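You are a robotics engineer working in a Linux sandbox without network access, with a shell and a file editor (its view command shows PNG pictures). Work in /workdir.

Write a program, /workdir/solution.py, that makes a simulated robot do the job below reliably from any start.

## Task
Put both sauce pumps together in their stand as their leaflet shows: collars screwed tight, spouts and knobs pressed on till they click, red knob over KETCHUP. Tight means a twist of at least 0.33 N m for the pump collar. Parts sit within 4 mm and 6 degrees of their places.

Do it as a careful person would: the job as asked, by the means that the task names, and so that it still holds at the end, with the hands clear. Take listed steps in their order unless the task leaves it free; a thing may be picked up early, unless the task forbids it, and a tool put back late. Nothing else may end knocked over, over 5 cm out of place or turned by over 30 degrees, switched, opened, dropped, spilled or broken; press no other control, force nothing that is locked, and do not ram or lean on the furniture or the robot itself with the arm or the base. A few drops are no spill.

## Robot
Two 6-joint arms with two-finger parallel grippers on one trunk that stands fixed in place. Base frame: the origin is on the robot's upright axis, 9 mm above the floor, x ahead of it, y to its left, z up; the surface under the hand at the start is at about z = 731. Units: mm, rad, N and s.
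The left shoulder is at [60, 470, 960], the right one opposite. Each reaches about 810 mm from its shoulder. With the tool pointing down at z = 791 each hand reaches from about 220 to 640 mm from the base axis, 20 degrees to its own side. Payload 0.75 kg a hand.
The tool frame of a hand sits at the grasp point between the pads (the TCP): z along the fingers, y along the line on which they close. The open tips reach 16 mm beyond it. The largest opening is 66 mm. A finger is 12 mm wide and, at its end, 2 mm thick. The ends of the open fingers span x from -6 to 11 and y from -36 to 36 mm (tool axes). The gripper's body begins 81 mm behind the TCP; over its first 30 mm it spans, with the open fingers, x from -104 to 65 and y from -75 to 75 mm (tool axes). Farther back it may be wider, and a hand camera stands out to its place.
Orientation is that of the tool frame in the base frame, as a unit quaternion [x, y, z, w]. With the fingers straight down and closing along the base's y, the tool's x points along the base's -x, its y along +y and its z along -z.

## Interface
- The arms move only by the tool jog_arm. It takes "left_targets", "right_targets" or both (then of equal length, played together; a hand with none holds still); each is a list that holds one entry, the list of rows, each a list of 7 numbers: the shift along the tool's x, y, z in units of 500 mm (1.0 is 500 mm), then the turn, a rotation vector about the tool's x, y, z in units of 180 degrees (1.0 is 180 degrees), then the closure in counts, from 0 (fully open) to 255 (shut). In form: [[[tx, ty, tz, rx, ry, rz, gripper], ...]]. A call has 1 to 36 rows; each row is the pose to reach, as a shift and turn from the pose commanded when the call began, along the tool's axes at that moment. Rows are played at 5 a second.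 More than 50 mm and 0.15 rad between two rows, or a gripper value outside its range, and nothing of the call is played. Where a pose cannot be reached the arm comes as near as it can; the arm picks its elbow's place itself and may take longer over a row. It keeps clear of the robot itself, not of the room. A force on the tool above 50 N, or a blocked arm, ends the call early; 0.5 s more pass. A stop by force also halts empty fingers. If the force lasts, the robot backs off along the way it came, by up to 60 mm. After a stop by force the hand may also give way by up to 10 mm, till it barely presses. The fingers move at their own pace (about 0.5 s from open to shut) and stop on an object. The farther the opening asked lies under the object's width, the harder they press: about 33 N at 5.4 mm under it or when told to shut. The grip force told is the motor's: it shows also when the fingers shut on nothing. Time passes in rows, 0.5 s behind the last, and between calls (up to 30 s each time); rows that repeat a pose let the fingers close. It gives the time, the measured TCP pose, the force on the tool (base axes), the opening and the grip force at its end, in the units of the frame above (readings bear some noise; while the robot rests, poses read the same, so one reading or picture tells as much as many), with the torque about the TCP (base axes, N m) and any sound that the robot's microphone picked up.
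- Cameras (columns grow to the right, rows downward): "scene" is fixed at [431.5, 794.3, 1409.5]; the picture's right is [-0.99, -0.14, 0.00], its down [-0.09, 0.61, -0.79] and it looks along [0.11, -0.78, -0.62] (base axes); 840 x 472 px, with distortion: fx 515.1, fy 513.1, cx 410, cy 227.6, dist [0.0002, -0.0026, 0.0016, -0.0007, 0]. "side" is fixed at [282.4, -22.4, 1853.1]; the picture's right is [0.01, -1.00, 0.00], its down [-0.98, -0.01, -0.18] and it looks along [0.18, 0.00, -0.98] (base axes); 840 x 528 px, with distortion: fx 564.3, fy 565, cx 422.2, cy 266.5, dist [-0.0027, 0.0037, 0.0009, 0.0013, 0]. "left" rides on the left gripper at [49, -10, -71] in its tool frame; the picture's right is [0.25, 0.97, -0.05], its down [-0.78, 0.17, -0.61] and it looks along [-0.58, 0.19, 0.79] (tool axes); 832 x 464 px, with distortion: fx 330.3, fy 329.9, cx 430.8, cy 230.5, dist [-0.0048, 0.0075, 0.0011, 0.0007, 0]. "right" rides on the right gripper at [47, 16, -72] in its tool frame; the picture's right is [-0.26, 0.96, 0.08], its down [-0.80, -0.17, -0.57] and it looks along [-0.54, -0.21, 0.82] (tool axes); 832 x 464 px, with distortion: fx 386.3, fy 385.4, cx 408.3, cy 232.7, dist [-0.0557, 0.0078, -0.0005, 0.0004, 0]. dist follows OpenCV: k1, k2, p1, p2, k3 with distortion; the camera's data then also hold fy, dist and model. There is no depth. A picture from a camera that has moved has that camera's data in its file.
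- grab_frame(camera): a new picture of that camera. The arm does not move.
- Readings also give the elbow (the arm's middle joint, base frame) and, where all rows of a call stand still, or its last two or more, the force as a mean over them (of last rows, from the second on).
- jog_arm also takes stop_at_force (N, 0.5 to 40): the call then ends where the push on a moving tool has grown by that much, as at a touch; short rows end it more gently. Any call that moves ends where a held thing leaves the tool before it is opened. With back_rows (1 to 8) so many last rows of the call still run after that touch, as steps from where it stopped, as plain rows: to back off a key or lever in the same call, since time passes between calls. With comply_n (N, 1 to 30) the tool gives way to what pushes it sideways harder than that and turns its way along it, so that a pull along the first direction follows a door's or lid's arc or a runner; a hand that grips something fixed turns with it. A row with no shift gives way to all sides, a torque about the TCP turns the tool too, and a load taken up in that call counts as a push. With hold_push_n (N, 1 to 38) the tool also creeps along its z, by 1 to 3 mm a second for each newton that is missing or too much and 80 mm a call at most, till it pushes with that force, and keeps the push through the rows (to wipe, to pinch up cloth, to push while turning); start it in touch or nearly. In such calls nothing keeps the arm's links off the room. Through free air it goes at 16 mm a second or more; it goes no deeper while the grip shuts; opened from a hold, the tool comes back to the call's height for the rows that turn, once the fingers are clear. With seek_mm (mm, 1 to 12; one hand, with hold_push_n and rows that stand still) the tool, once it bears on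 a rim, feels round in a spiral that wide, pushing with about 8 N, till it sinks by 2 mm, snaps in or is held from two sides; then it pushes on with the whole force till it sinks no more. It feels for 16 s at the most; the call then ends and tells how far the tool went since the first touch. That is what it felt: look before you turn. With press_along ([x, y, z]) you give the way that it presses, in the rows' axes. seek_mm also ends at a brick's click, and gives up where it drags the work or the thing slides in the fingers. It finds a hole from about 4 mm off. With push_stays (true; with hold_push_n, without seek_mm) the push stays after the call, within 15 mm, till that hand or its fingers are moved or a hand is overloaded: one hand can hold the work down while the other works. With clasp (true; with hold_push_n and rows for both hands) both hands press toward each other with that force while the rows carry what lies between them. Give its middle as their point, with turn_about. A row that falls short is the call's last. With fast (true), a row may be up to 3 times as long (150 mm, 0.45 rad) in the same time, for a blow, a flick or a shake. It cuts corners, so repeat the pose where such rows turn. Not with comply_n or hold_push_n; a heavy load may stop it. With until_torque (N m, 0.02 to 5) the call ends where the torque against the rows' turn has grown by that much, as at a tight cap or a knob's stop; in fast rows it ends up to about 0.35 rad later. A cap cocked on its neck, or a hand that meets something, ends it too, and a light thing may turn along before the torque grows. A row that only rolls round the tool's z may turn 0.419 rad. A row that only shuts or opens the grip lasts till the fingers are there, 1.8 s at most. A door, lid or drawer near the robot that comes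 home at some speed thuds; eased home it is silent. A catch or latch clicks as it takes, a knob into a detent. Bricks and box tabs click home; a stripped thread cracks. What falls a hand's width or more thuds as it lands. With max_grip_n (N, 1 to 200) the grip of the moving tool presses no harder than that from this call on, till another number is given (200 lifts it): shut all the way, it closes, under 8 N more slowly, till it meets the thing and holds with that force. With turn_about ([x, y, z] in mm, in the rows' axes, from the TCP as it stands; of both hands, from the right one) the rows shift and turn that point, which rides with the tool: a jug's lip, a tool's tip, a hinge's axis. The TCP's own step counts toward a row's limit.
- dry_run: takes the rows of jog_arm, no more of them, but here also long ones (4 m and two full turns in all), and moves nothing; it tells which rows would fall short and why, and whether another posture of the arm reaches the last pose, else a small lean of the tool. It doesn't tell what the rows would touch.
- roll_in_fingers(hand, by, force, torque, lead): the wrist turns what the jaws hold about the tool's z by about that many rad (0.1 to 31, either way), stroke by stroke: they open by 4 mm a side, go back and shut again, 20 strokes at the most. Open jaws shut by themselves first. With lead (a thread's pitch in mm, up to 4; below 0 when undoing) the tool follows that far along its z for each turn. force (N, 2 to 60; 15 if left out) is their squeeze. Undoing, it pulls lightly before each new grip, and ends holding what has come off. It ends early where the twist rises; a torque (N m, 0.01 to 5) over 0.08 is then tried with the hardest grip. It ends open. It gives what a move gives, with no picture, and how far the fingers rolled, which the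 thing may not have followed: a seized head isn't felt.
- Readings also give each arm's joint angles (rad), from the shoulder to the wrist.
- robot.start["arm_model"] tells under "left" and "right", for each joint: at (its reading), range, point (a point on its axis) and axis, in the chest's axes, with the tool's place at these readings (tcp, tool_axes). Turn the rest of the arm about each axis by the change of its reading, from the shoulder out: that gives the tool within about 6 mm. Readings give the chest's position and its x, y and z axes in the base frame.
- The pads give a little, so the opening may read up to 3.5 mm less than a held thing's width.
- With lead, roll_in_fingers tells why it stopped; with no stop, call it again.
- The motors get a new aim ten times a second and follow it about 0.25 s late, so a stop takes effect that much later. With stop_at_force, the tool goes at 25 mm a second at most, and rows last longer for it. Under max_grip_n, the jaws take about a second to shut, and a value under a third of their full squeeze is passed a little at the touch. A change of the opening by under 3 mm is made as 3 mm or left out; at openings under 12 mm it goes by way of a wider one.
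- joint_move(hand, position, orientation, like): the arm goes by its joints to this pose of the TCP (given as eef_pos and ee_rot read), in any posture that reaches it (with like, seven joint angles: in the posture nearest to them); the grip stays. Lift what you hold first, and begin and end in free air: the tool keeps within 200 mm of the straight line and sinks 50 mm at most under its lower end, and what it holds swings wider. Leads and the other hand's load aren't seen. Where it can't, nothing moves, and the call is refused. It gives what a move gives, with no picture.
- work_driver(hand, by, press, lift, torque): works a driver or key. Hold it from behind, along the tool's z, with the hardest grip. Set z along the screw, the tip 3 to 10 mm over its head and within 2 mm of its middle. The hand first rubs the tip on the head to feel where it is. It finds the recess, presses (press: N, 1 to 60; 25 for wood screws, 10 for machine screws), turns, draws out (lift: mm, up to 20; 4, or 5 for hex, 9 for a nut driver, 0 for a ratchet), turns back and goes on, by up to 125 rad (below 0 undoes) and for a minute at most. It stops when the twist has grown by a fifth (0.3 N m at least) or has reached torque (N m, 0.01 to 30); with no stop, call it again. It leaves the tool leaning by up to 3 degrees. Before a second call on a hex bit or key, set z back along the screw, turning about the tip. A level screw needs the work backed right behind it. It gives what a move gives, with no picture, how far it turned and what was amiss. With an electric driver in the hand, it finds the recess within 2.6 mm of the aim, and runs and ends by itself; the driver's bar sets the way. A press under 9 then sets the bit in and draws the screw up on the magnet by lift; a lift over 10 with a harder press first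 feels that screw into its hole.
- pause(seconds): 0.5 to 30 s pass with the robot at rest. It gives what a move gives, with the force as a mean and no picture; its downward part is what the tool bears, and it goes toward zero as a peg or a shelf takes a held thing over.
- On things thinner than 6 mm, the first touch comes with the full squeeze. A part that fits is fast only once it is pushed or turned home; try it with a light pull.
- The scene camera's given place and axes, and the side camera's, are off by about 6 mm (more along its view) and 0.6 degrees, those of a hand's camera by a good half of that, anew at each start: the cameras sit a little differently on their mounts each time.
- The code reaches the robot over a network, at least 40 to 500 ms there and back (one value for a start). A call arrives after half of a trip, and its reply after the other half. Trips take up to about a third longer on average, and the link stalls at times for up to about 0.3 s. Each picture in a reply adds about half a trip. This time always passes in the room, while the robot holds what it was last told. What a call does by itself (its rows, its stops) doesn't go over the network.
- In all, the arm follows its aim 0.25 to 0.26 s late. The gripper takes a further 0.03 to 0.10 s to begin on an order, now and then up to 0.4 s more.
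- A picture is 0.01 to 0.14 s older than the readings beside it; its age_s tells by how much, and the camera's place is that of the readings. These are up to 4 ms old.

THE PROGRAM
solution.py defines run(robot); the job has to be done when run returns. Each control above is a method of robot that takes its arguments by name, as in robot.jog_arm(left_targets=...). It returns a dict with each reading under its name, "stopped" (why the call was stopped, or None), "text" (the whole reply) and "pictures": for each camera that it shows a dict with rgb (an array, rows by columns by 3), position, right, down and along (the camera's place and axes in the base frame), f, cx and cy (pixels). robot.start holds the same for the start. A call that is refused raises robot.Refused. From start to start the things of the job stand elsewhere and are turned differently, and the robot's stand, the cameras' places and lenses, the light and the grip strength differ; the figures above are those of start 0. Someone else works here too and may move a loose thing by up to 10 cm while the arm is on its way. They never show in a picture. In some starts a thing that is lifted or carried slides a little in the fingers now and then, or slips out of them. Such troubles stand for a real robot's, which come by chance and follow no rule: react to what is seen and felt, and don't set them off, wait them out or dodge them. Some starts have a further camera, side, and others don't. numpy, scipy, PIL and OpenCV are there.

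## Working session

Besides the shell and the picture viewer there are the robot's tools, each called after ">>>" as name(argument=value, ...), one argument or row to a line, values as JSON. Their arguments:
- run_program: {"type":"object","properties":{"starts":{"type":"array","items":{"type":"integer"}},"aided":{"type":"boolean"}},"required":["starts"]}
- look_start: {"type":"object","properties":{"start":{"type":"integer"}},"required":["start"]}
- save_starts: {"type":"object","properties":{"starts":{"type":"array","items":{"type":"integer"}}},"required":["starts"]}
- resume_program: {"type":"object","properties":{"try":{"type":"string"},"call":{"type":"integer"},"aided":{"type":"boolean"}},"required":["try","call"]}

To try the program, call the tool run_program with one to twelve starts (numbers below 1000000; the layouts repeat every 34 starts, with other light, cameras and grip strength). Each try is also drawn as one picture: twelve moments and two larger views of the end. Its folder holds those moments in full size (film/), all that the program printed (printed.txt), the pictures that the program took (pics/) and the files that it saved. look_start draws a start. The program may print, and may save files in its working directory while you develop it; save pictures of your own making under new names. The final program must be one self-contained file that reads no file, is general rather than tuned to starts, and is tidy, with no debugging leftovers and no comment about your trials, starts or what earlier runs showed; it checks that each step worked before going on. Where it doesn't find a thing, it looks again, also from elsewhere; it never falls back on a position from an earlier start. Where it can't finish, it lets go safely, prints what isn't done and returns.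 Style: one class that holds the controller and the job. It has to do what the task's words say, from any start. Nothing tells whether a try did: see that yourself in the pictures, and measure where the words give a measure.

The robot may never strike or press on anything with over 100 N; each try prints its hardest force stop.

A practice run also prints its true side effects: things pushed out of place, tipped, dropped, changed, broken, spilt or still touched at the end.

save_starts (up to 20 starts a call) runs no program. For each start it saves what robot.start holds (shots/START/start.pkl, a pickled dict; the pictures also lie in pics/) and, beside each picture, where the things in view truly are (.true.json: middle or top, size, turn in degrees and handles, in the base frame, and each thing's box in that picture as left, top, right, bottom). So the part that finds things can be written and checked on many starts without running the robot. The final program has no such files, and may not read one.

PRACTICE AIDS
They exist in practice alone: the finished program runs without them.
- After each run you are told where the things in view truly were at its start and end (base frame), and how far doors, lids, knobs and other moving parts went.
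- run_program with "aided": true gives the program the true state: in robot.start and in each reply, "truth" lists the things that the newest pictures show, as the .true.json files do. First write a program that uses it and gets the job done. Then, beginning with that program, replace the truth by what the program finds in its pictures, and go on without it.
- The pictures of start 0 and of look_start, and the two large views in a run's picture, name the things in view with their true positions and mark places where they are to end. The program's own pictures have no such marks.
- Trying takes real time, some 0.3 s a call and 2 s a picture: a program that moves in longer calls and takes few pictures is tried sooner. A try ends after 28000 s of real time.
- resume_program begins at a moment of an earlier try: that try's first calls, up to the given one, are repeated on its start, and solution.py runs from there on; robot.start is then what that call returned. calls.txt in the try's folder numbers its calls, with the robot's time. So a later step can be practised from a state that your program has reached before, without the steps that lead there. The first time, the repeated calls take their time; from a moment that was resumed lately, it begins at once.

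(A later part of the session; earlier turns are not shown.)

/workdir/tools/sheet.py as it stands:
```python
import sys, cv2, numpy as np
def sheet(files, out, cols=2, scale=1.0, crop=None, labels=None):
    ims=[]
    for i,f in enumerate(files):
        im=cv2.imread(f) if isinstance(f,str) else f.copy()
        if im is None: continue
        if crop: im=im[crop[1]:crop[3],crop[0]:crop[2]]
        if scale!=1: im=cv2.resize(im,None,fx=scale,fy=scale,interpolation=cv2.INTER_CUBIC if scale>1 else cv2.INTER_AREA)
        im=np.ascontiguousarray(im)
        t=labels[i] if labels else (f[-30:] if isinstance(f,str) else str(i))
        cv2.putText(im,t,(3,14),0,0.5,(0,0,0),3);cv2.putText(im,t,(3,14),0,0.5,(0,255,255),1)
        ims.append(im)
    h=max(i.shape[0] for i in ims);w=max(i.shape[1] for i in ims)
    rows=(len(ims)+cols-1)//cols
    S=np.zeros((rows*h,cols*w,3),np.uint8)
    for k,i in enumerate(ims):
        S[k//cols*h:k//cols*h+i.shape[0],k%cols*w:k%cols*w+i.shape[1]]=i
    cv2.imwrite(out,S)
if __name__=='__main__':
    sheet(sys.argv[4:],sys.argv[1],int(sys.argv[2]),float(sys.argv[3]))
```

View /workdir/v/top0.png

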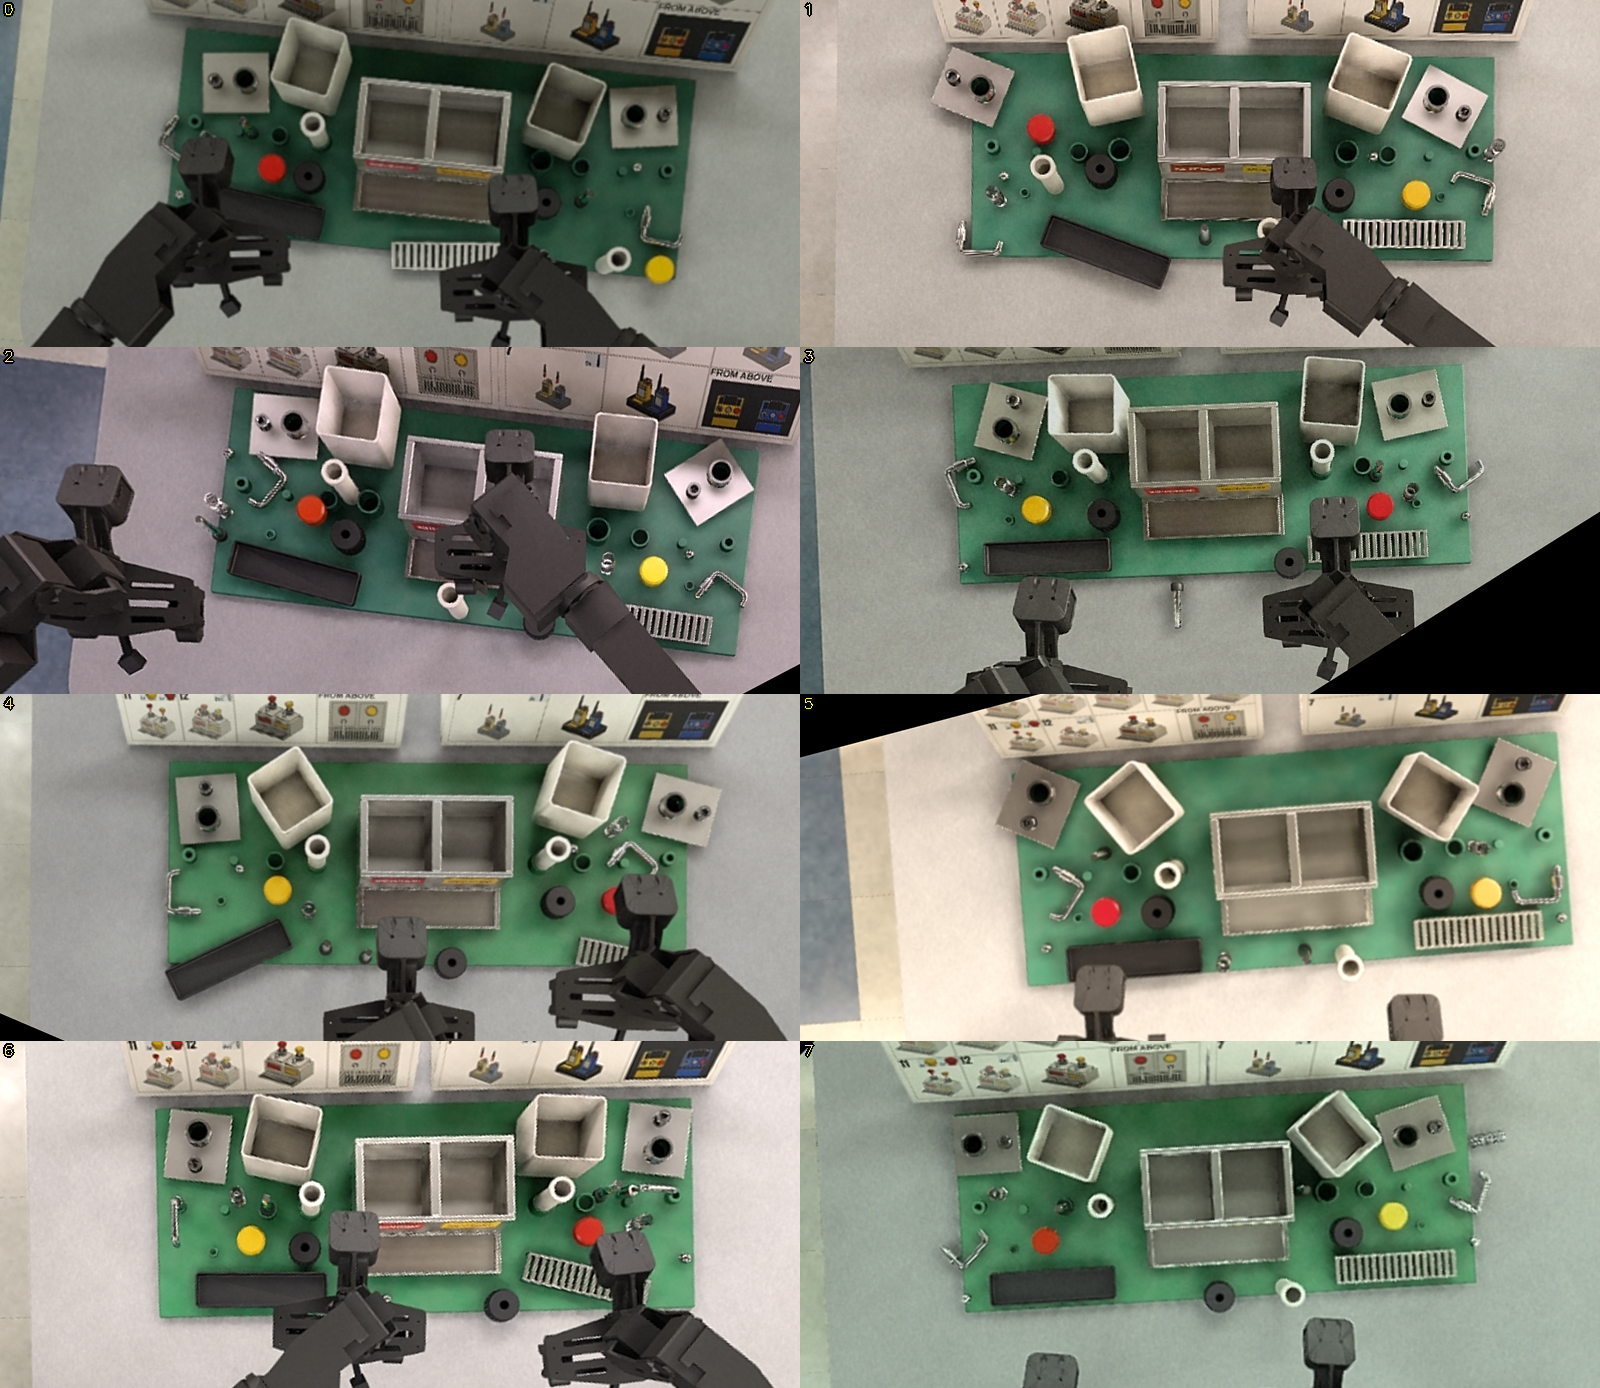

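View /workdir/v/top1.png

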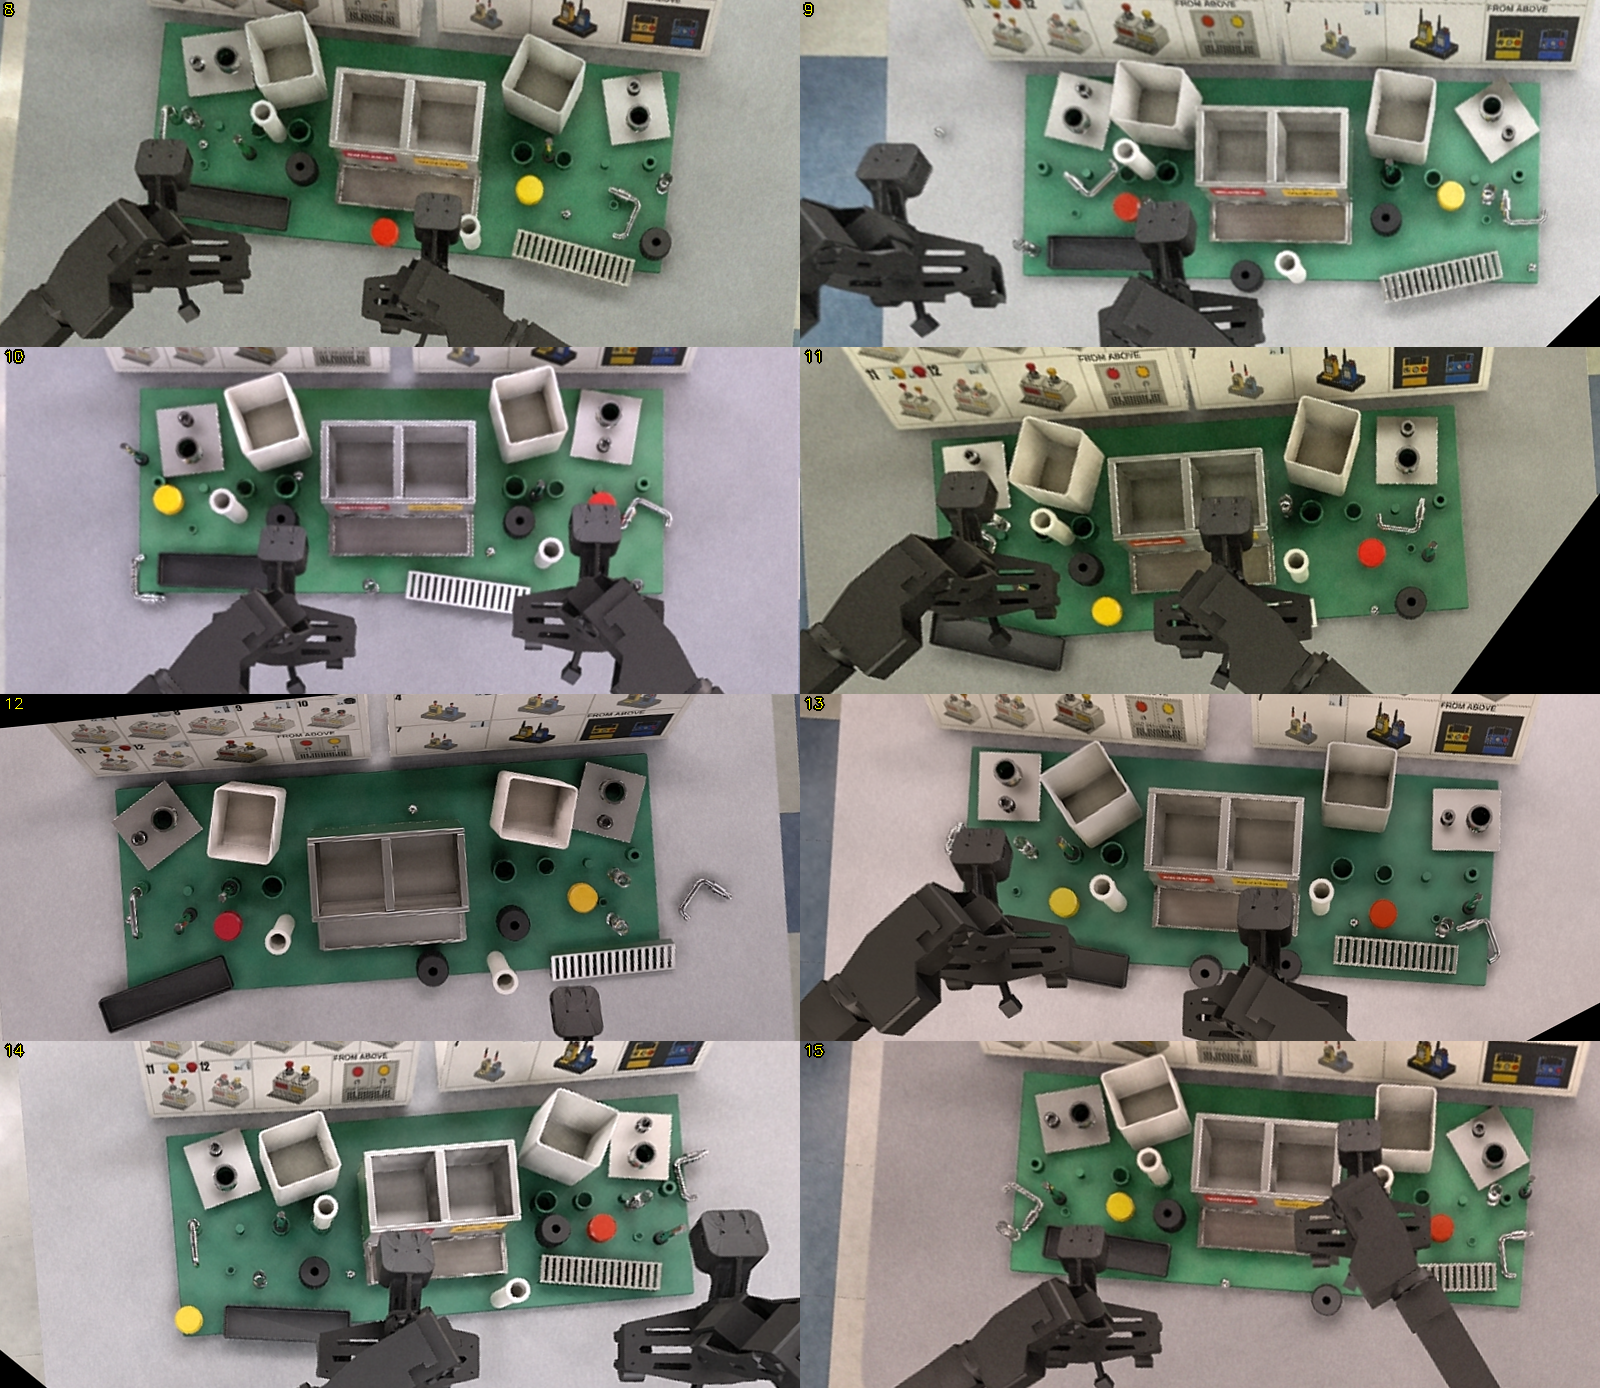

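View /workdir/v/top2.png

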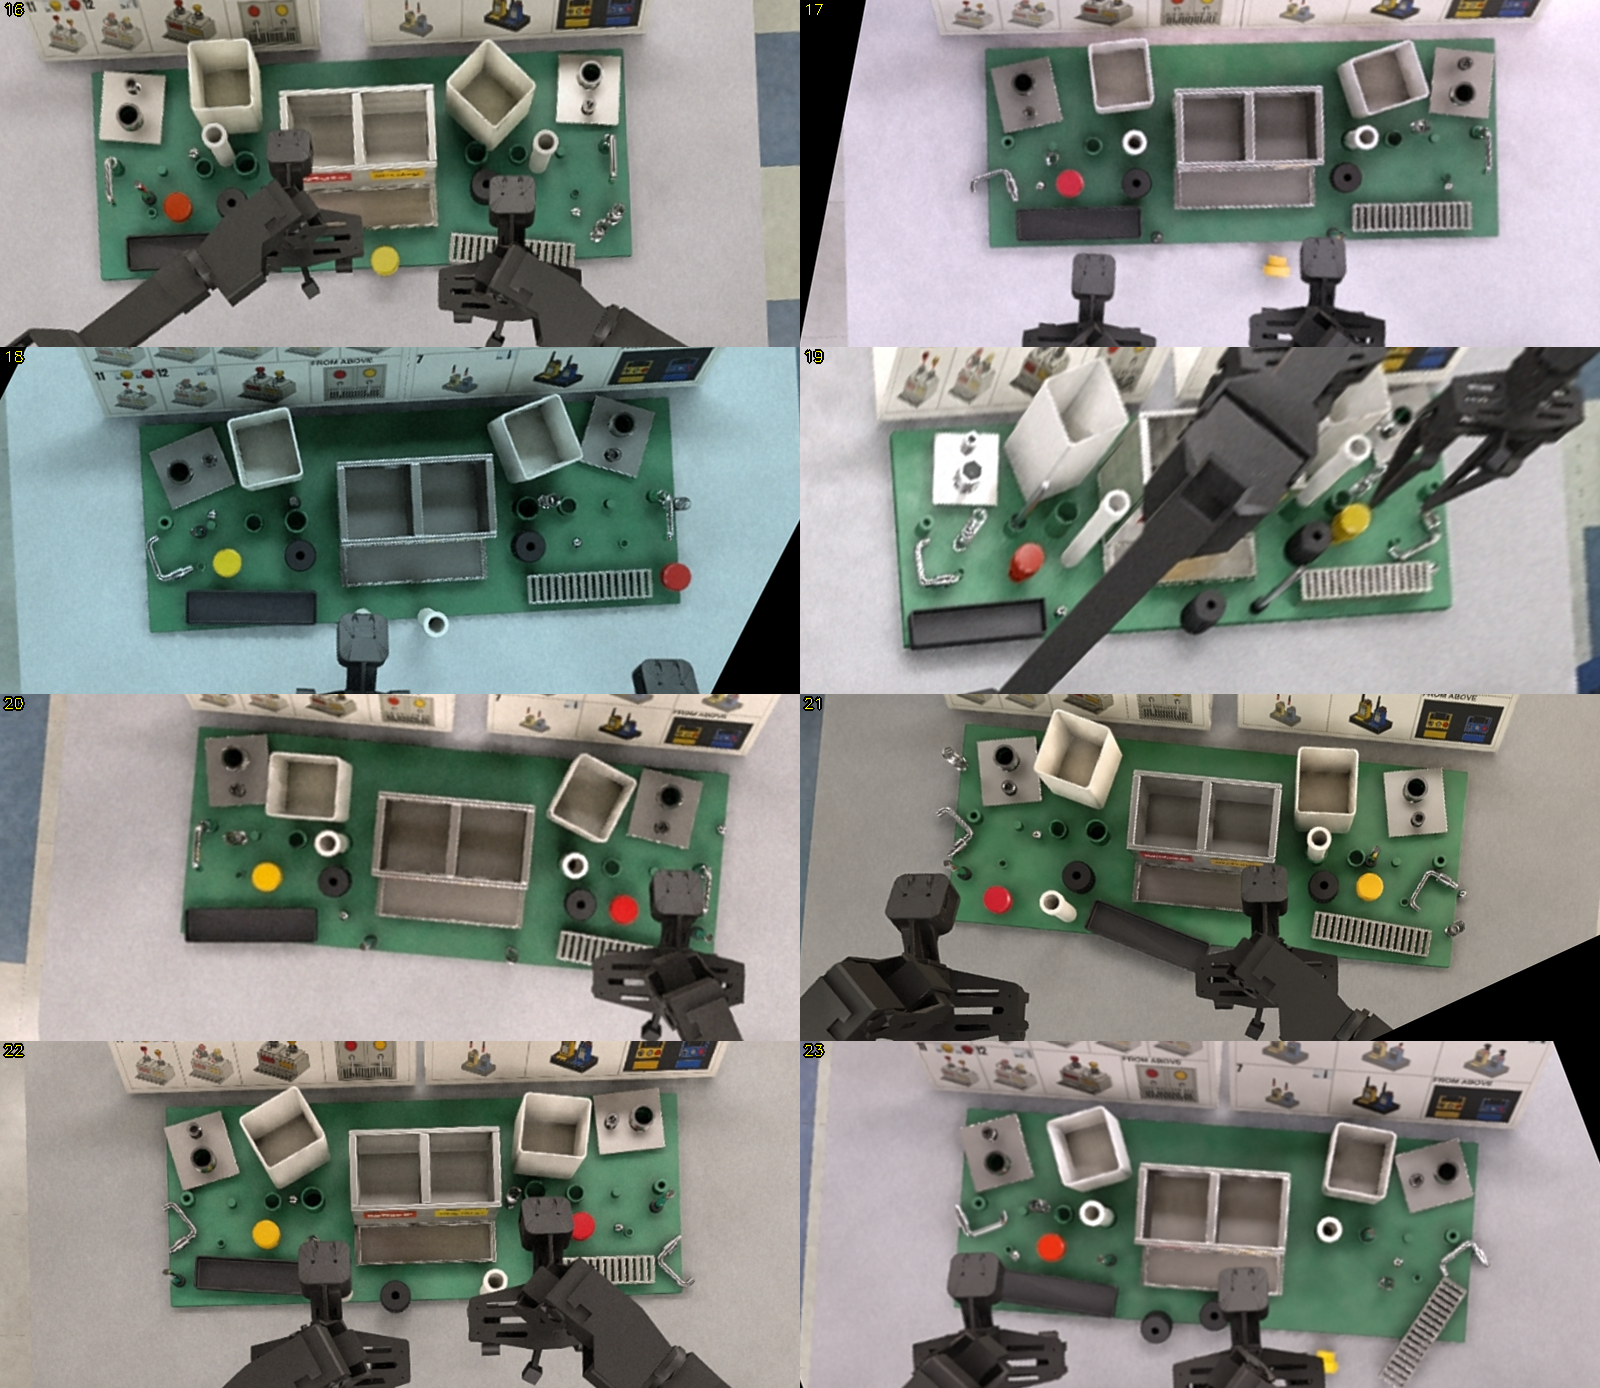

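View /workdir/v/top3.png

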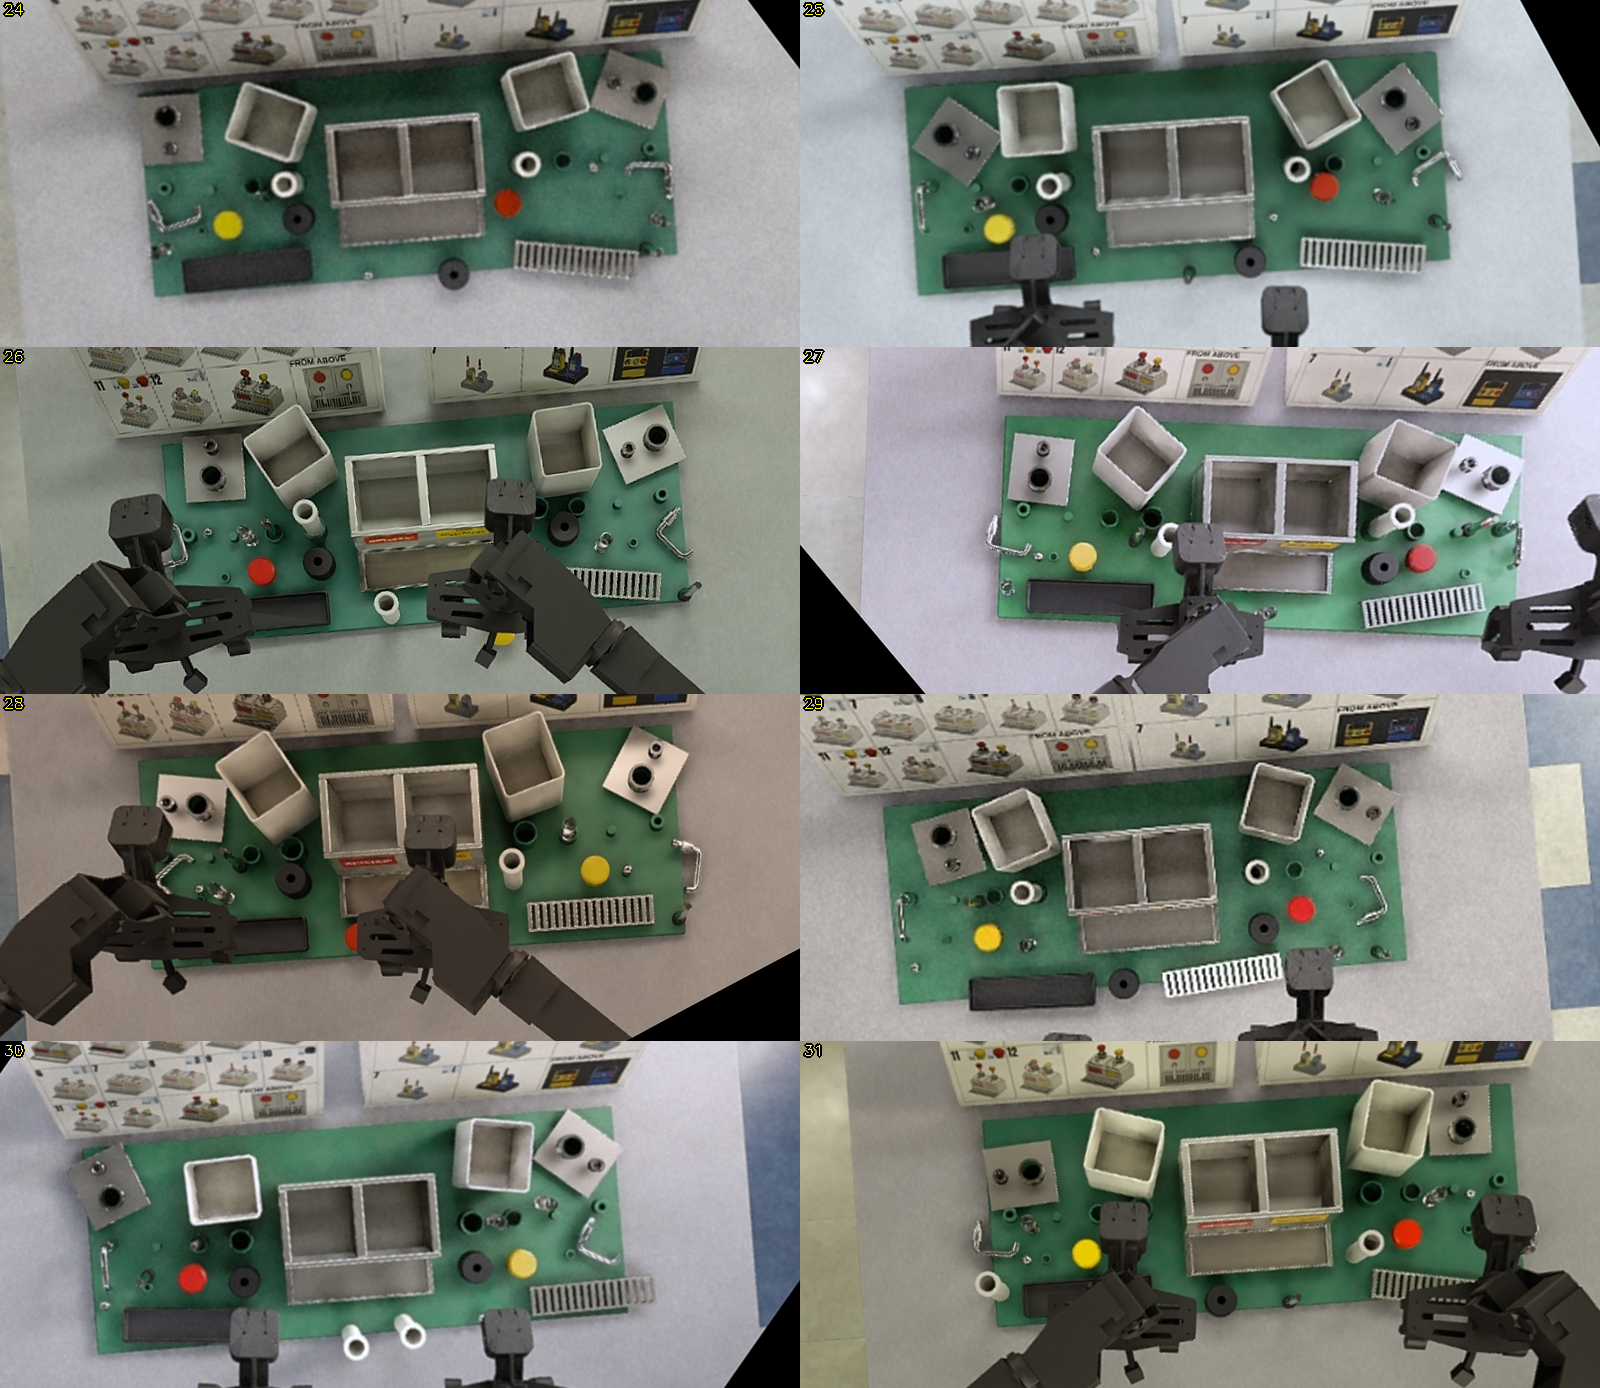

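```bash
cd /workdir && python3 - <<'EOF'
import json,glob,pickle,os
for s in range(34):
    th={}
    for f in glob.glob(f'shots/{s}/pics/*.true.json'):
        for t in json.load(open(f))['things']:
            th[(t['name'],tuple(t.get('centre',t.get('top',[0]))))]=t
    z=[t['foot_top_z'][0] for t in th.values() if t['name']=='sauce jar'][0]
    L=[t['size'] for t in th.values() if t['name']=='drip pan']
    print(s,z,L,[(t['name'].split()[1],t['tilt'],t['foot_top_z'][0]-z) for t in th.values() if (t['tilt']>0 and 'ball' not in t['name']) or abs(t['foot_top_z'][0]-z)>1 or 'spout' in t['name']], set(t['name'] for t in th.values())-{'drip pan','drip grate','pump barrel','valve ball','pump spring','pump plunger','sauce jar','pump lid','pump collar','pump spout'})
EOF
```

```text
0 741.0 [[190.0, 50.0, 13.0]] [('grate', 14, -10.0), ('spout', 95, -4.0)] set()
1 758.0 [[192.0, 51.0, 13.0]] [('spout', 81, -12.0)] set()
2 748.0 [[194.0, 51.0, 14.0]] [('spout', 101, -5.0)] set()
3 746.0 [[187.0, 50.0, 13.0]] [('plunger', 94, -18.0), ('spout', 92, -4.0)] set()
4 748.0 [[190.0, 50.0, 13.0]] [('spout', 92, -4.0)] set()
5 748.0 [[199.0, 53.0, 14.0]] [('spout', 92, -4.0)] set()
6 759.0 [[197.0, 52.0, 14.0]] [('spout', 2, -2.0)] set()
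7 752.0 [[189.0, 50.0, 13.0]] [('spring', 90, -10.0), ('spout', 78, -13.0)] set()
8 750.0 [[190.0, 50.0, 13.0]] [('spout', 2, -2.0)] set()
9 751.0 [[189.0, 50.0, 13.0]] [('ball', 143, -14.0), ('spout', 92, -4.0)] set()
10 755.0 [[192.0, 51.0, 13.0]] [('grate', 14, -9.0), ('spout', 99, -14.0)] set()
11 749.0 [[192.0, 51.0, 13.0]] [('pan', 10, -9.0), ('grate', 14, -10.0), ('spout', 92, -4.0)] set()
12 749.0 [[196.0, 52.0, 14.0]] [('grate', 14, -9.0), ('spout', 2, -2.0)] set()
13 755.0 [[193.0, 51.0, 14.0]] [('pan', 14, -10.0), ('collar', 21, -11.0), ('spout', 83, -12.0)] set()
14 747.0 [[188.0, 50.0, 13.0]] [('ball', 22, -13.0), ('spout', 2, -2.0)] set()
15 759.0 [[187.0, 50.0, 13.0]] [('spout', 90, -4.0)] set()
16 748.0 [[195.0, 52.0, 14.0]] [('spout', 2, -2.0)] set()
17 754.0 [[187.0, 49.0, 13.0]] [('ball', 0, 4.0), ('spout', 90, -7.0)] set()
18 746.0 [[195.0, 52.0, 14.0]] [('spout', 92, -4.0)] set()
19 746.0 [[200.0, 53.0, 14.0]] [('spout', 92, -4.0)] set()
20 748.0 [[193.0, 51.0, 14.0]] [('spout', 2, -2.0)] set()
21 750.0 [[186.0, 49.0, 13.0]] [('ball', 0, -9.0), ('spout', 90, -5.0)] set()
22 744.0 [[188.0, 50.0, 13.0]] [('ball', 37, -5.0), ('spout', 92, -4.0)] set()
23 745.0 [[188.0, 50.0, 13.0]] [('collar', 21, -13.0), ('spout', 92, -4.0)] set()
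24 756.0 [[192.0, 51.0, 13.0]] [('spout', 92, -4.0)] set()
25 745.0 [[197.0, 52.0, 14.0]] [('spout', 2, -2.0)] set()
26 751.0 [[189.0, 50.0, 13.0]] [('ball', 0, -10.0), ('spout', 92, -5.0)] set()
27 752.0 [[191.0, 51.0, 13.0]] [('spout', 82, -12.0)] {'red pump knob'}
28 744.0 [[195.0, 52.0, 14.0]] [('ball', 0, 4.0), ('spout', 92, -4.0)] set()
29 745.0 [[188.0, 50.0, 13.0]] [('grate', 14, -9.0), ('spout', 2, -2.0)] set()
30 753.0 [[196.0, 52.0, 14.0]] [('spout', 2, -2.0)] set()
31 754.0 [[194.0, 52.0, 14.0]] [('spout', 82, -12.0)] set()
32 743.0 [[199.0, 53.0, 14.0]] [('spout', 99, -5.0)] set()
33 754.0 [[194.0, 51.0, 14.0]] [('grate', 14, -10.0), ('spout', 80, -13.0)] set()
```

```bash
cd /workdir
cat > solution.py <<'EOF'
import numpy as np, time, pickle
from scipy.spatial.transform import Rotation as Rot
def run(robot):
    st=robot.start
    cmd={h:(np.array(st[h+'_eef_pos']),Rot.from_quat(st[h+'_ee_rot']).as_matrix()) for h in ('left','right')}
    print([a for a in dir(robot) if not a.startswith('_')])
    def move(h,p,R,g=0,**kw):
        p0,R0=cmd[h]; d=R0.T@(np.array(p)-p0); rv=Rot.from_matrix(R0.T@R).as_rotvec()
        n=max(1,int(np.ceil(max(np.linalg.norm(d)/30,np.linalg.norm(rv)/0.14))))
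        rows=[[*(d*k/n/500),*(rv*k/n/np.pi),g] for k in range(1,n+1)]
        rows=[[float(x) for x in r] for r in rows]
        t=time.time()
        print('DRY',robot.dry_run(**{h+'_targets':[rows]}))
        r=robot.jog_arm(**{h+'_targets':[rows]},**kw)
        cmd[h]=(np.array(p,float),R)
        print('CMD',p,Rot.from_matrix(R).as_quat(),time.time()-t,list(r),list(r['pictures']));print(r['text'])
        return r
    def tool(yaw,pitch):
        return Rot.from_euler('ZY',[yaw,-pitch],degrees=True).as_matrix()@np.diag([-1.,1,-1])
    r=move('left',[520,200,1080],tool(0,20))
    print(r.get('truth'))
    r=robot.grab_frame(camera='left');print(r['text'],list(r))
    move('left',[650,250,1020],tool(-20,35));robot.grab_frame(camera='left')
    move('left',[720,300,1000],tool(-20,35));robot.grab_frame(camera='left')
    move('left',[720,180,1000],tool(-20,35));robot.grab_frame(camera='left')
    move('left',[690,60,1000],tool(-25,35));robot.grab_frame(camera='left')
    move('left',[660,60,920],tool(-25,30));robot.grab_frame(camera='left')
    move('left',[690,180,920],tool(-20,30));robot.grab_frame(camera='left')
    move('left',[700,300,900],tool(-20,30));robot.grab_frame(camera='left')
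    r=robot.pause(seconds=1);print(r['text'])
    r=robot.grab_frame(camera='scene')
EOF
```

```text
(no output)
```

>>> run_program(
  starts=[0],
  aided=true,
)

```text
start 0: the program ran to its end; ended at 15 s after 26 calls; force stops 0; side effects: none; picture: runs/004_start0/film.png
truly, at the start (base frame, mm): drip pan middle [483.0, 221.0, 748.0], turned 78.0 degrees; drip grate middle [416.0, -66.0, 744.0], turned -91.0 degrees; pump barrel middle [589.0, 131.0, 786.0], turned -64.0 degrees; valve ball middle [508.0, 343.0, 748.0], turned 171.0 degrees; pump spring middle [583.0, 291.0, 765.0], turned 81.0 degrees; pump plunger middle [601.0, 234.0, 775.0], turned -122.0 degrees; sauce jar middle [683.0, 137.0, 785.0], turned 72.0 degrees; pump lid middle [676.0, 258.0, 753.0], turned -180.0 degrees; pump barrel middle [401.0, -296.0, 786.0], turned -55.0 degrees; valve ball middle [547.0, -343.0, 748.0], turned -131.0 degrees; pump spring middle [410.0, -198.0, 765.0], turned 139.0 degrees; pump plunger middle [497.0, -260.0, 775.0], turned -23.0 degrees; sauce jar middle [617.0, -224.0, 785.0], turned 69.0 degrees; pump lid middle [624.0, -354.0, 753.0], turned 3.0 degrees; pump collar middle [532.0, 147.0, 753.0], turned 67.0 degrees; pump spout middle [587.0, 340.0, 747.0], turned 145.0 degrees
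truly, at the end (base frame, mm): drip pan middle [483.0, 221.0, 748.0], turned 78.0 degrees; drip grate middle [416.0, -66.0, 744.0], turned -91.0 degrees; pump barrel middle [589.0, 131.0, 786.0], turned -64.0 degrees; valve ball middle [508.0, 343.0, 748.0], turned 171.0 degrees; pump spring middle [583.0, 291.0, 765.0], turned 81.0 degrees; pump plunger middle [601.0, 234.0, 775.0], turned -122.0 degrees; sauce jar middle [683.0, 137.0, 785.0], turned 72.0 degrees; pump lid middle [676.0, 258.0, 753.0], turned -180.0 degrees; pump barrel middle [401.0, -296.0, 786.0], turned -55.0 degrees; valve ball middle [547.0, -343.0, 748.0], turned -131.0 degrees; pump spring middle [410.0, -198.0, 765.0], turned 139.0 degrees; pump plunger middle [497.0, -260.0, 775.0], turned -23.0 degrees; sauce jar middle [617.0, -224.0, 785.0], turned 69.0 degrees; pump lid middle [624.0, -354.0, 753.0], turned 3.0 degrees; pump collar middle [532.0, 147.0, 753.0], turned 67.0 degrees; pump spout middle [587.0, 340.0, 747.0], turned 145.0 degrees
': [624.0, -354.0, 753.0], 'size': [89.0, 99.0, 24.0], 'yaw': 3.0, 'tilt': 0, 'foot_top_z': [741.0, 765.0]}, {'name': 'pump collar', 'centre': [532.0, 147.0, 753.0], 'size': [46.0, 46.0, 25.0], 'yaw': 67.0, 'tilt': 0, 'foot_top_z': [741.0, 766.0]}, {'name': 'pump spout', 'centre': [587.0, 340.0, 747.0], 'size': [16.0, 73.0, 56.0], 'yaw': 145.0, 'tilt': 95, 'foot_top_z': [737.0, 758.0]}], 'pictures': {}}
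CMD [700, 300, 900] [ 0.16773126  0.95125124 -0.04494346  0.254887  ] 1.0297431945800781 ['stopped', 'text', 'time', 'left_eef_pos', 'left_ee_rot', 'left_contact_force', 'left_moment', 'left_gripper_width', 'left_grasp_force', 'left_joint angles', 'left_elbow', 'right_eef_pos', 'right_ee_rot', 'right_contact_force', 'right_moment', 'right_gripper_width', 'right_grasp_force', 'right_joint angles', 'right_elbow', "left joints allow a turn about the tool's z of", 'chest position', 'chest axes', 'truth', 'pictures'] []
time: 12.8
left_eef_pos: [701.4, 491.9, 894.5]
left_ee_rot: [0.133, 0.957, -0.045, 0.254]
left_contact_force: [-11.0, -1.7, -0.4]
left_moment: [0.01, -0.04, 0.07]
left_gripper_width: 66.1
left_grasp_force: 0.0
left_joint angles: [-0.096, 0.792, 0.0, 0.981, 0.257, 0.899, -0.485]
left_elbow: [314.1, 493.9, 1128.0]
right_eef_pos: [333.1, -114.8, 1011.5]
right_ee_rot: [-0.003, 1.0, -0.009, -0.007]
right_contact_force: [1.0, 1.7, 1.0]
right_moment: [-0.07, 0.01, 0.03]
right_gripper_width: 66.1
right_grasp_force: 0.1
right_joint angles: [0.915, 0.328, 0.0, 1.29, 0.0, 1.548, 0.909]
right_elbow: [152.9, -349.0, 1225.0]
left joints allow a turn about the tool's z of: [2.443, -3.491]
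chest position: [0.0, -0.0, 960.0]
chest axes: [[1.0, 0.0, 0.0], [0.0, 1.0, 0.0], [0.0, 0.0, 1.0]]
time: 14.5
left_eef_pos: [701.5, 491.6, 894.5]
left_ee_rot: [0.133, 0.957, -0.046, 0.254]
left_contact_force: [-7.4, -0.4, 0.3]
left_mean force: [-8.05, -1.28, 0.02]
left_moment: [0.04, 0.04, 0.04]
left_gripper_width: 66.1
left_grasp_force: 0.1
left_joint angles: [-0.096, 0.794, 0.0, 0.979, 0.258, 0.901, -0.487]
left_elbow: [314.1, 493.9, 1128.0]
right_eef_pos: [333.1, -114.8, 1011.5]
right_ee_rot: [-0.003, 1.0, -0.009, -0.007]
right_contact_force: [0.8, 1.5, 2.3]
right_mean force: [1.37, 1.76, 1.04]
right_moment: [-0.06, 0.05, 0.01]
right_gripper_width: 66.1
right_grasp_force: 0.0
right_joint angles: [0.915, 0.328, 0.0, 1.29, 0.0, 1.548, 0.909]
right_elbow: [152.9, -349.0, 1225.0]
chest position: [0.0, -0.0, 960.0]
chest axes: [[1.0, 0.0, 0.0], [0.0, 1.0, 0.0], [0.0, 0.0, 1.0]]
```

```bash
cd /workdir && ls runs/004_start0 runs/004_start0/*/ && cat runs/004_start0/calls.txt | cut -c1-200 | head -12; grep -E "^(CMD|DRY|left_eef|left_ee_rot|left_joint|time|\[')" runs/004_start0/printed.txt | cut -c1-260 | head -60
```

```text
runs/004_start0:
calls.txt
film
film.png
pics
printed.txt
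solution.py

runs/004_start0/film/:
00_0s.png
01_0s.png
02_5s.png
03_5s.png
04_5s.png
05_11s.png
06_11s.png
07_15s.png
08_15s.png
09_15s.png
10_15s.png
11_15s.png

runs/004_start0/pics/:
000_left.json
000_left.png
000_right.json
000_right.png
000_scene.json
000_scene.png
000_side.json
000_side.png
003_left.json
003_left.png
006_left.json
006_left.png
010_left.json
010_left.png
013_left.json
013_left.png
016_left.json
016_left.png
019_left.json
019_left.png
023_left.json
023_left.png
026_left.json
026_left.png
028_scene.json
028_scene.png
1 0.1 s dry_run
2 2.0 s jog_arm
3 2.1 s grab_frame
4 2.2 s dry_run
5 4.0 s jog_arm
6 4.1 s grab_frame
7 4.2 s dry_run
8 5.4 s jog_arm
9 5.5 s grab_frame
10 5.6 s dry_run
11 6.5 s jog_arm
12 6.5 s grab_frame
['Refused', 'start']
DRY {'stopped': None, 'text': 'every row is in reach', 'every row is in reach': '', 'truth': [{'name': 'drip pan', 'centre': [483.0, 221.0, 748.0], 'size': [190.0, 50.0, 13.0], 'yaw': 78.0, 'tilt': 0, 'foot_top_z': [741.0, 754.0]}, {'name': 'drip grate', 'cent
CMD [520, 200, 1080] [0.         0.98480775 0.         0.17364818] 1.1462347507476807 ['stopped', 'text', 'time', 'left_eef_pos', 'left_ee_rot', 'left_contact_force', 'left_moment', 'left_gripper_width', 'left_grasp_force', 'left_joint angles', 'left_elbow', '
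time: 2.0
left_eef_pos: [516.5, 200.3, 1078.8]
left_ee_rot: [-0.002, 0.986, -0.001, 0.169]
left_joint angles: [0.604, 0.433, 0.0, 0.937, -0.19, 1.489, 0.595]
DRY {'stopped': None, 'text': 'every row is in reach', 'every row is in reach': '', 'truth': [{'name': 'drip pan', 'centre': [483.0, 221.0, 748.0], 'size': [190.0, 50.0, 13.0], 'yaw': 78.0, 'tilt': 0, 'foot_top_z': [741.0, 754.0]}, {'name': 'drip grate', 'cent
CMD [650, 250, 1020] [ 0.16561121  0.93922785 -0.05221701  0.2961374 ] 1.0639171600341797 ['stopped', 'text', 'time', 'left_eef_pos', 'left_ee_rot', 'left_contact_force', 'left_moment', 'left_gripper_width', 'left_grasp_force', 'left_joint angles', 'left_elbow
time: 4.0
left_eef_pos: [647.8, 251.5, 1017.9]
left_ee_rot: [0.163, 0.942, -0.053, 0.288]
left_joint angles: [0.356, 0.586, 0.0, 0.963, -0.003, 0.997, 0.014]
DRY {'stopped': None, 'text': 'every row is in reach', 'every row is in reach': '', 'truth': [{'name': 'drip pan', 'centre': [483.0, 221.0, 748.0], 'size': [190.0, 50.0, 13.0], 'yaw': 78.0, 'tilt': 0, 'foot_top_z': [741.0, 754.0]}, {'name': 'drip grate', 'cent
CMD [720, 300, 1000] [ 0.16561121  0.93922785 -0.05221701  0.2961374 ] 0.7944827079772949 ['stopped', 'text', 'time', 'left_eef_pos', 'left_ee_rot', 'left_contact_force', 'left_moment', 'left_gripper_width', 'left_grasp_force', 'left_joint angles', 'left_elbow
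time: 5.4
left_eef_pos: [719.2, 302.7, 993.4]
left_ee_rot: [0.161, 0.943, -0.054, 0.286]
left_joint angles: [0.227, 0.956, 0.0, 0.361, 0.077, 1.239, -0.115]
DRY {'stopped': None, 'text': 'left hand would fall short: row 1, 2, 3, 4 (row 1: the arm is stretched; short by 18.0 mm and 0.0 rad; no clear posture reaches the last pose from here; it does with the tool turned by [-0.175, -0.489, 0.0] rad about the base axe
CMD [720, 180, 1000] [ 0.16561121  0.93922785 -0.05221701  0.2961374 ] 0.7223007678985596 ['stopped', 'text', 'time', 'left_eef_pos', 'left_ee_rot', 'left_contact_force', 'left_moment', 'left_gripper_width', 'left_grasp_force', 'left_joint angles', 'left_elbow
time: 6.5
left_eef_pos: [720.4, 289.9, 1000.1]
left_ee_rot: [0.164, 0.94, -0.056, 0.295]
left_joint angles: [0.248, 1.012, 0.0, 0.234, 0.068, 1.288, -0.098]
DRY {'stopped': None, 'text': 'left hand would fall short: row 3, 4, 5 (row 3: the arm is stretched; short by 24.0 mm and 0.017 rad; no clear posture reaches the last pose from here; it does with the tool turned by [-0.227, -0.471, 0.0] rad about the base axes
CMD [690, 60, 1000] [ 0.20642213  0.93111005 -0.06508465  0.29357787] 0.7332134246826172 ['stopped', 'text', 'time', 'left_eef_pos', 'left_ee_rot', 'left_contact_force', 'left_moment', 'left_gripper_width', 'left_grasp_force', 'left_joint angles', 'left_elbow'
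time: 7.7
left_eef_pos: [710.8, 250.6, 992.4]
left_ee_rot: [0.179, 0.937, -0.058, 0.293]
left_joint angles: [0.314, 1.03, 0.0, 0.227, 0.044, 1.279, -0.065]
DRY {'stopped': None, 'text': 'every row is in reach', 'every row is in reach': '', 'truth': [{'name': 'drip pan', 'centre': [483.0, 221.0, 748.0], 'size': [190.0, 50.0, 13.0], 'yaw': 78.0, 'tilt': 0, 'foot_top_z': [741.0, 754.0]}, {'name': 'drip grate', 'cent
CMD [660, 60, 920] [ 0.20906461  0.94302953 -0.05601869  0.252684  ] 0.8519351482391357 ['stopped', 'text', 'time', 'left_eef_pos', 'left_ee_rot', 'left_contact_force', 'left_moment', 'left_gripper_width', 'left_grasp_force', 'left_joint angles', 'left_elbow',
time: 9.2
left_eef_pos: [680.3, 253.6, 903.3]
left_ee_rot: [0.178, 0.952, -0.049, 0.242]
left_joint angles: [0.326, 0.845, 0.0, 0.848, 0.037, 0.953, -0.058]
DRY {'stopped': None, 'text': 'every row is in reach', 'every row is in reach': '', 'truth': [{'name': 'drip pan', 'centre': [483.0, 221.0, 748.0], 'size': [190.0, 50.0, 13.0], 'yaw': 78.0, 'tilt': 0, 'foot_top_z': [741.0, 754.0]}, {'name': 'drip grate', 'cent
CMD [690, 180, 920] [ 0.16773126  0.95125124 -0.04494346  0.254887  ] 1.0848336219787598 ['stopped', 'text', 'time', 'left_eef_pos', 'left_ee_rot', 'left_contact_force', 'left_moment', 'left_gripper_width', 'left_grasp_force', 'left_joint angles', 'left_elbow'
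time: 11.0
left_eef_pos: [699.7, 371.3, 903.2]
left_ee_rot: [0.135, 0.959, -0.042, 0.245]
left_joint angles: [0.126, 0.798, 0.0, 0.937, 0.11, 0.915, -0.201]
DRY {'stopped': None, 'text': 'every row is in reach', 'every row is in reach': '', 'truth': [{'name': 'drip pan', 'centre': [483.0, 221.0, 748.0], 'size': [190.0, 50.0, 13.0], 'yaw': 78.0, 'tilt': 0, 'foot_top_z': [741.0, 754.0]}, {'name': 'drip grate', 'cent
CMD [700, 300, 900] [ 0.16773126  0.95125124 -0.04494346  0.254887  ] 1.0297431945800781 ['stopped', 'text', 'time', 'left_eef_pos', 'left_ee_rot', 'left_contact_force', 'left_moment', 'left_gripper_width', 'left_grasp_force', 'left_joint angles', 'left_elbow'
time: 12.8
left_eef_pos: [701.4, 491.9, 894.5]
left_ee_rot: [0.133, 0.957, -0.045, 0.254]
left_joint angles: [-0.096, 0.792, 0.0, 0.981, 0.257, 0.899, -0.485]
time: 14.5
left_eef_pos: [701.5, 491.6, 894.5]
left_ee_rot: [0.133, 0.957, -0.046, 0.254]
left_joint angles: [-0.096, 0.794, 0.0, 0.979, 0.258, 0.901, -0.487]
```

View /workdir/runs/004_start0/film.png

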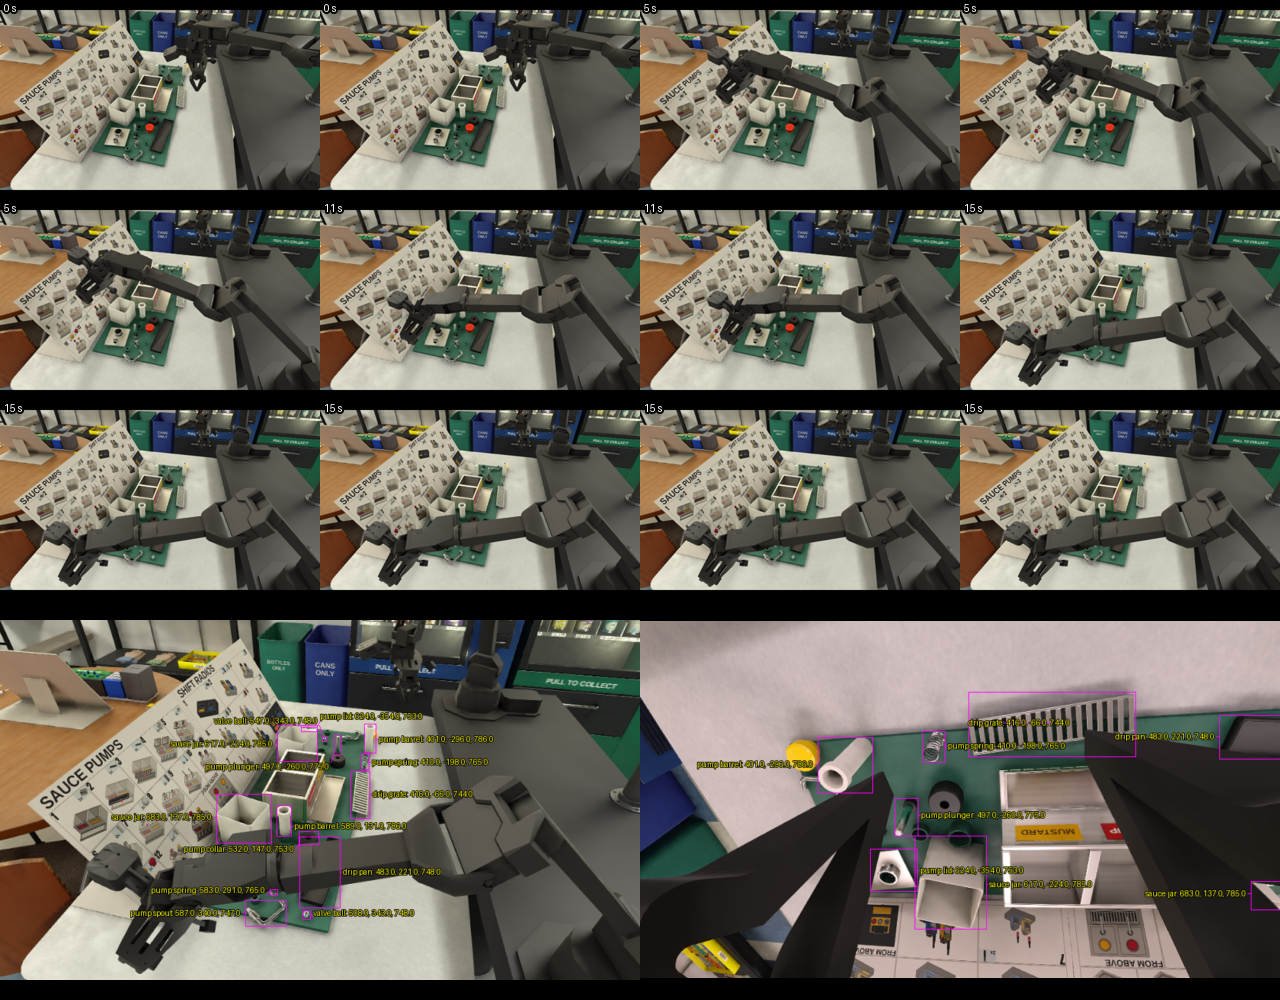

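```bash
cd /workdir && python3 - <<'EOF'
import sys; sys.path.insert(0,'tools')
import cv2
from sheet import sheet
sheet([cv2.imread(f'runs/004_start0/pics/{k:03d}_left.png')[::-1,::-1] for k in (6,10,16,19)],'v/a.png',2,1.15)
EOF
```

```text
(no output)
```

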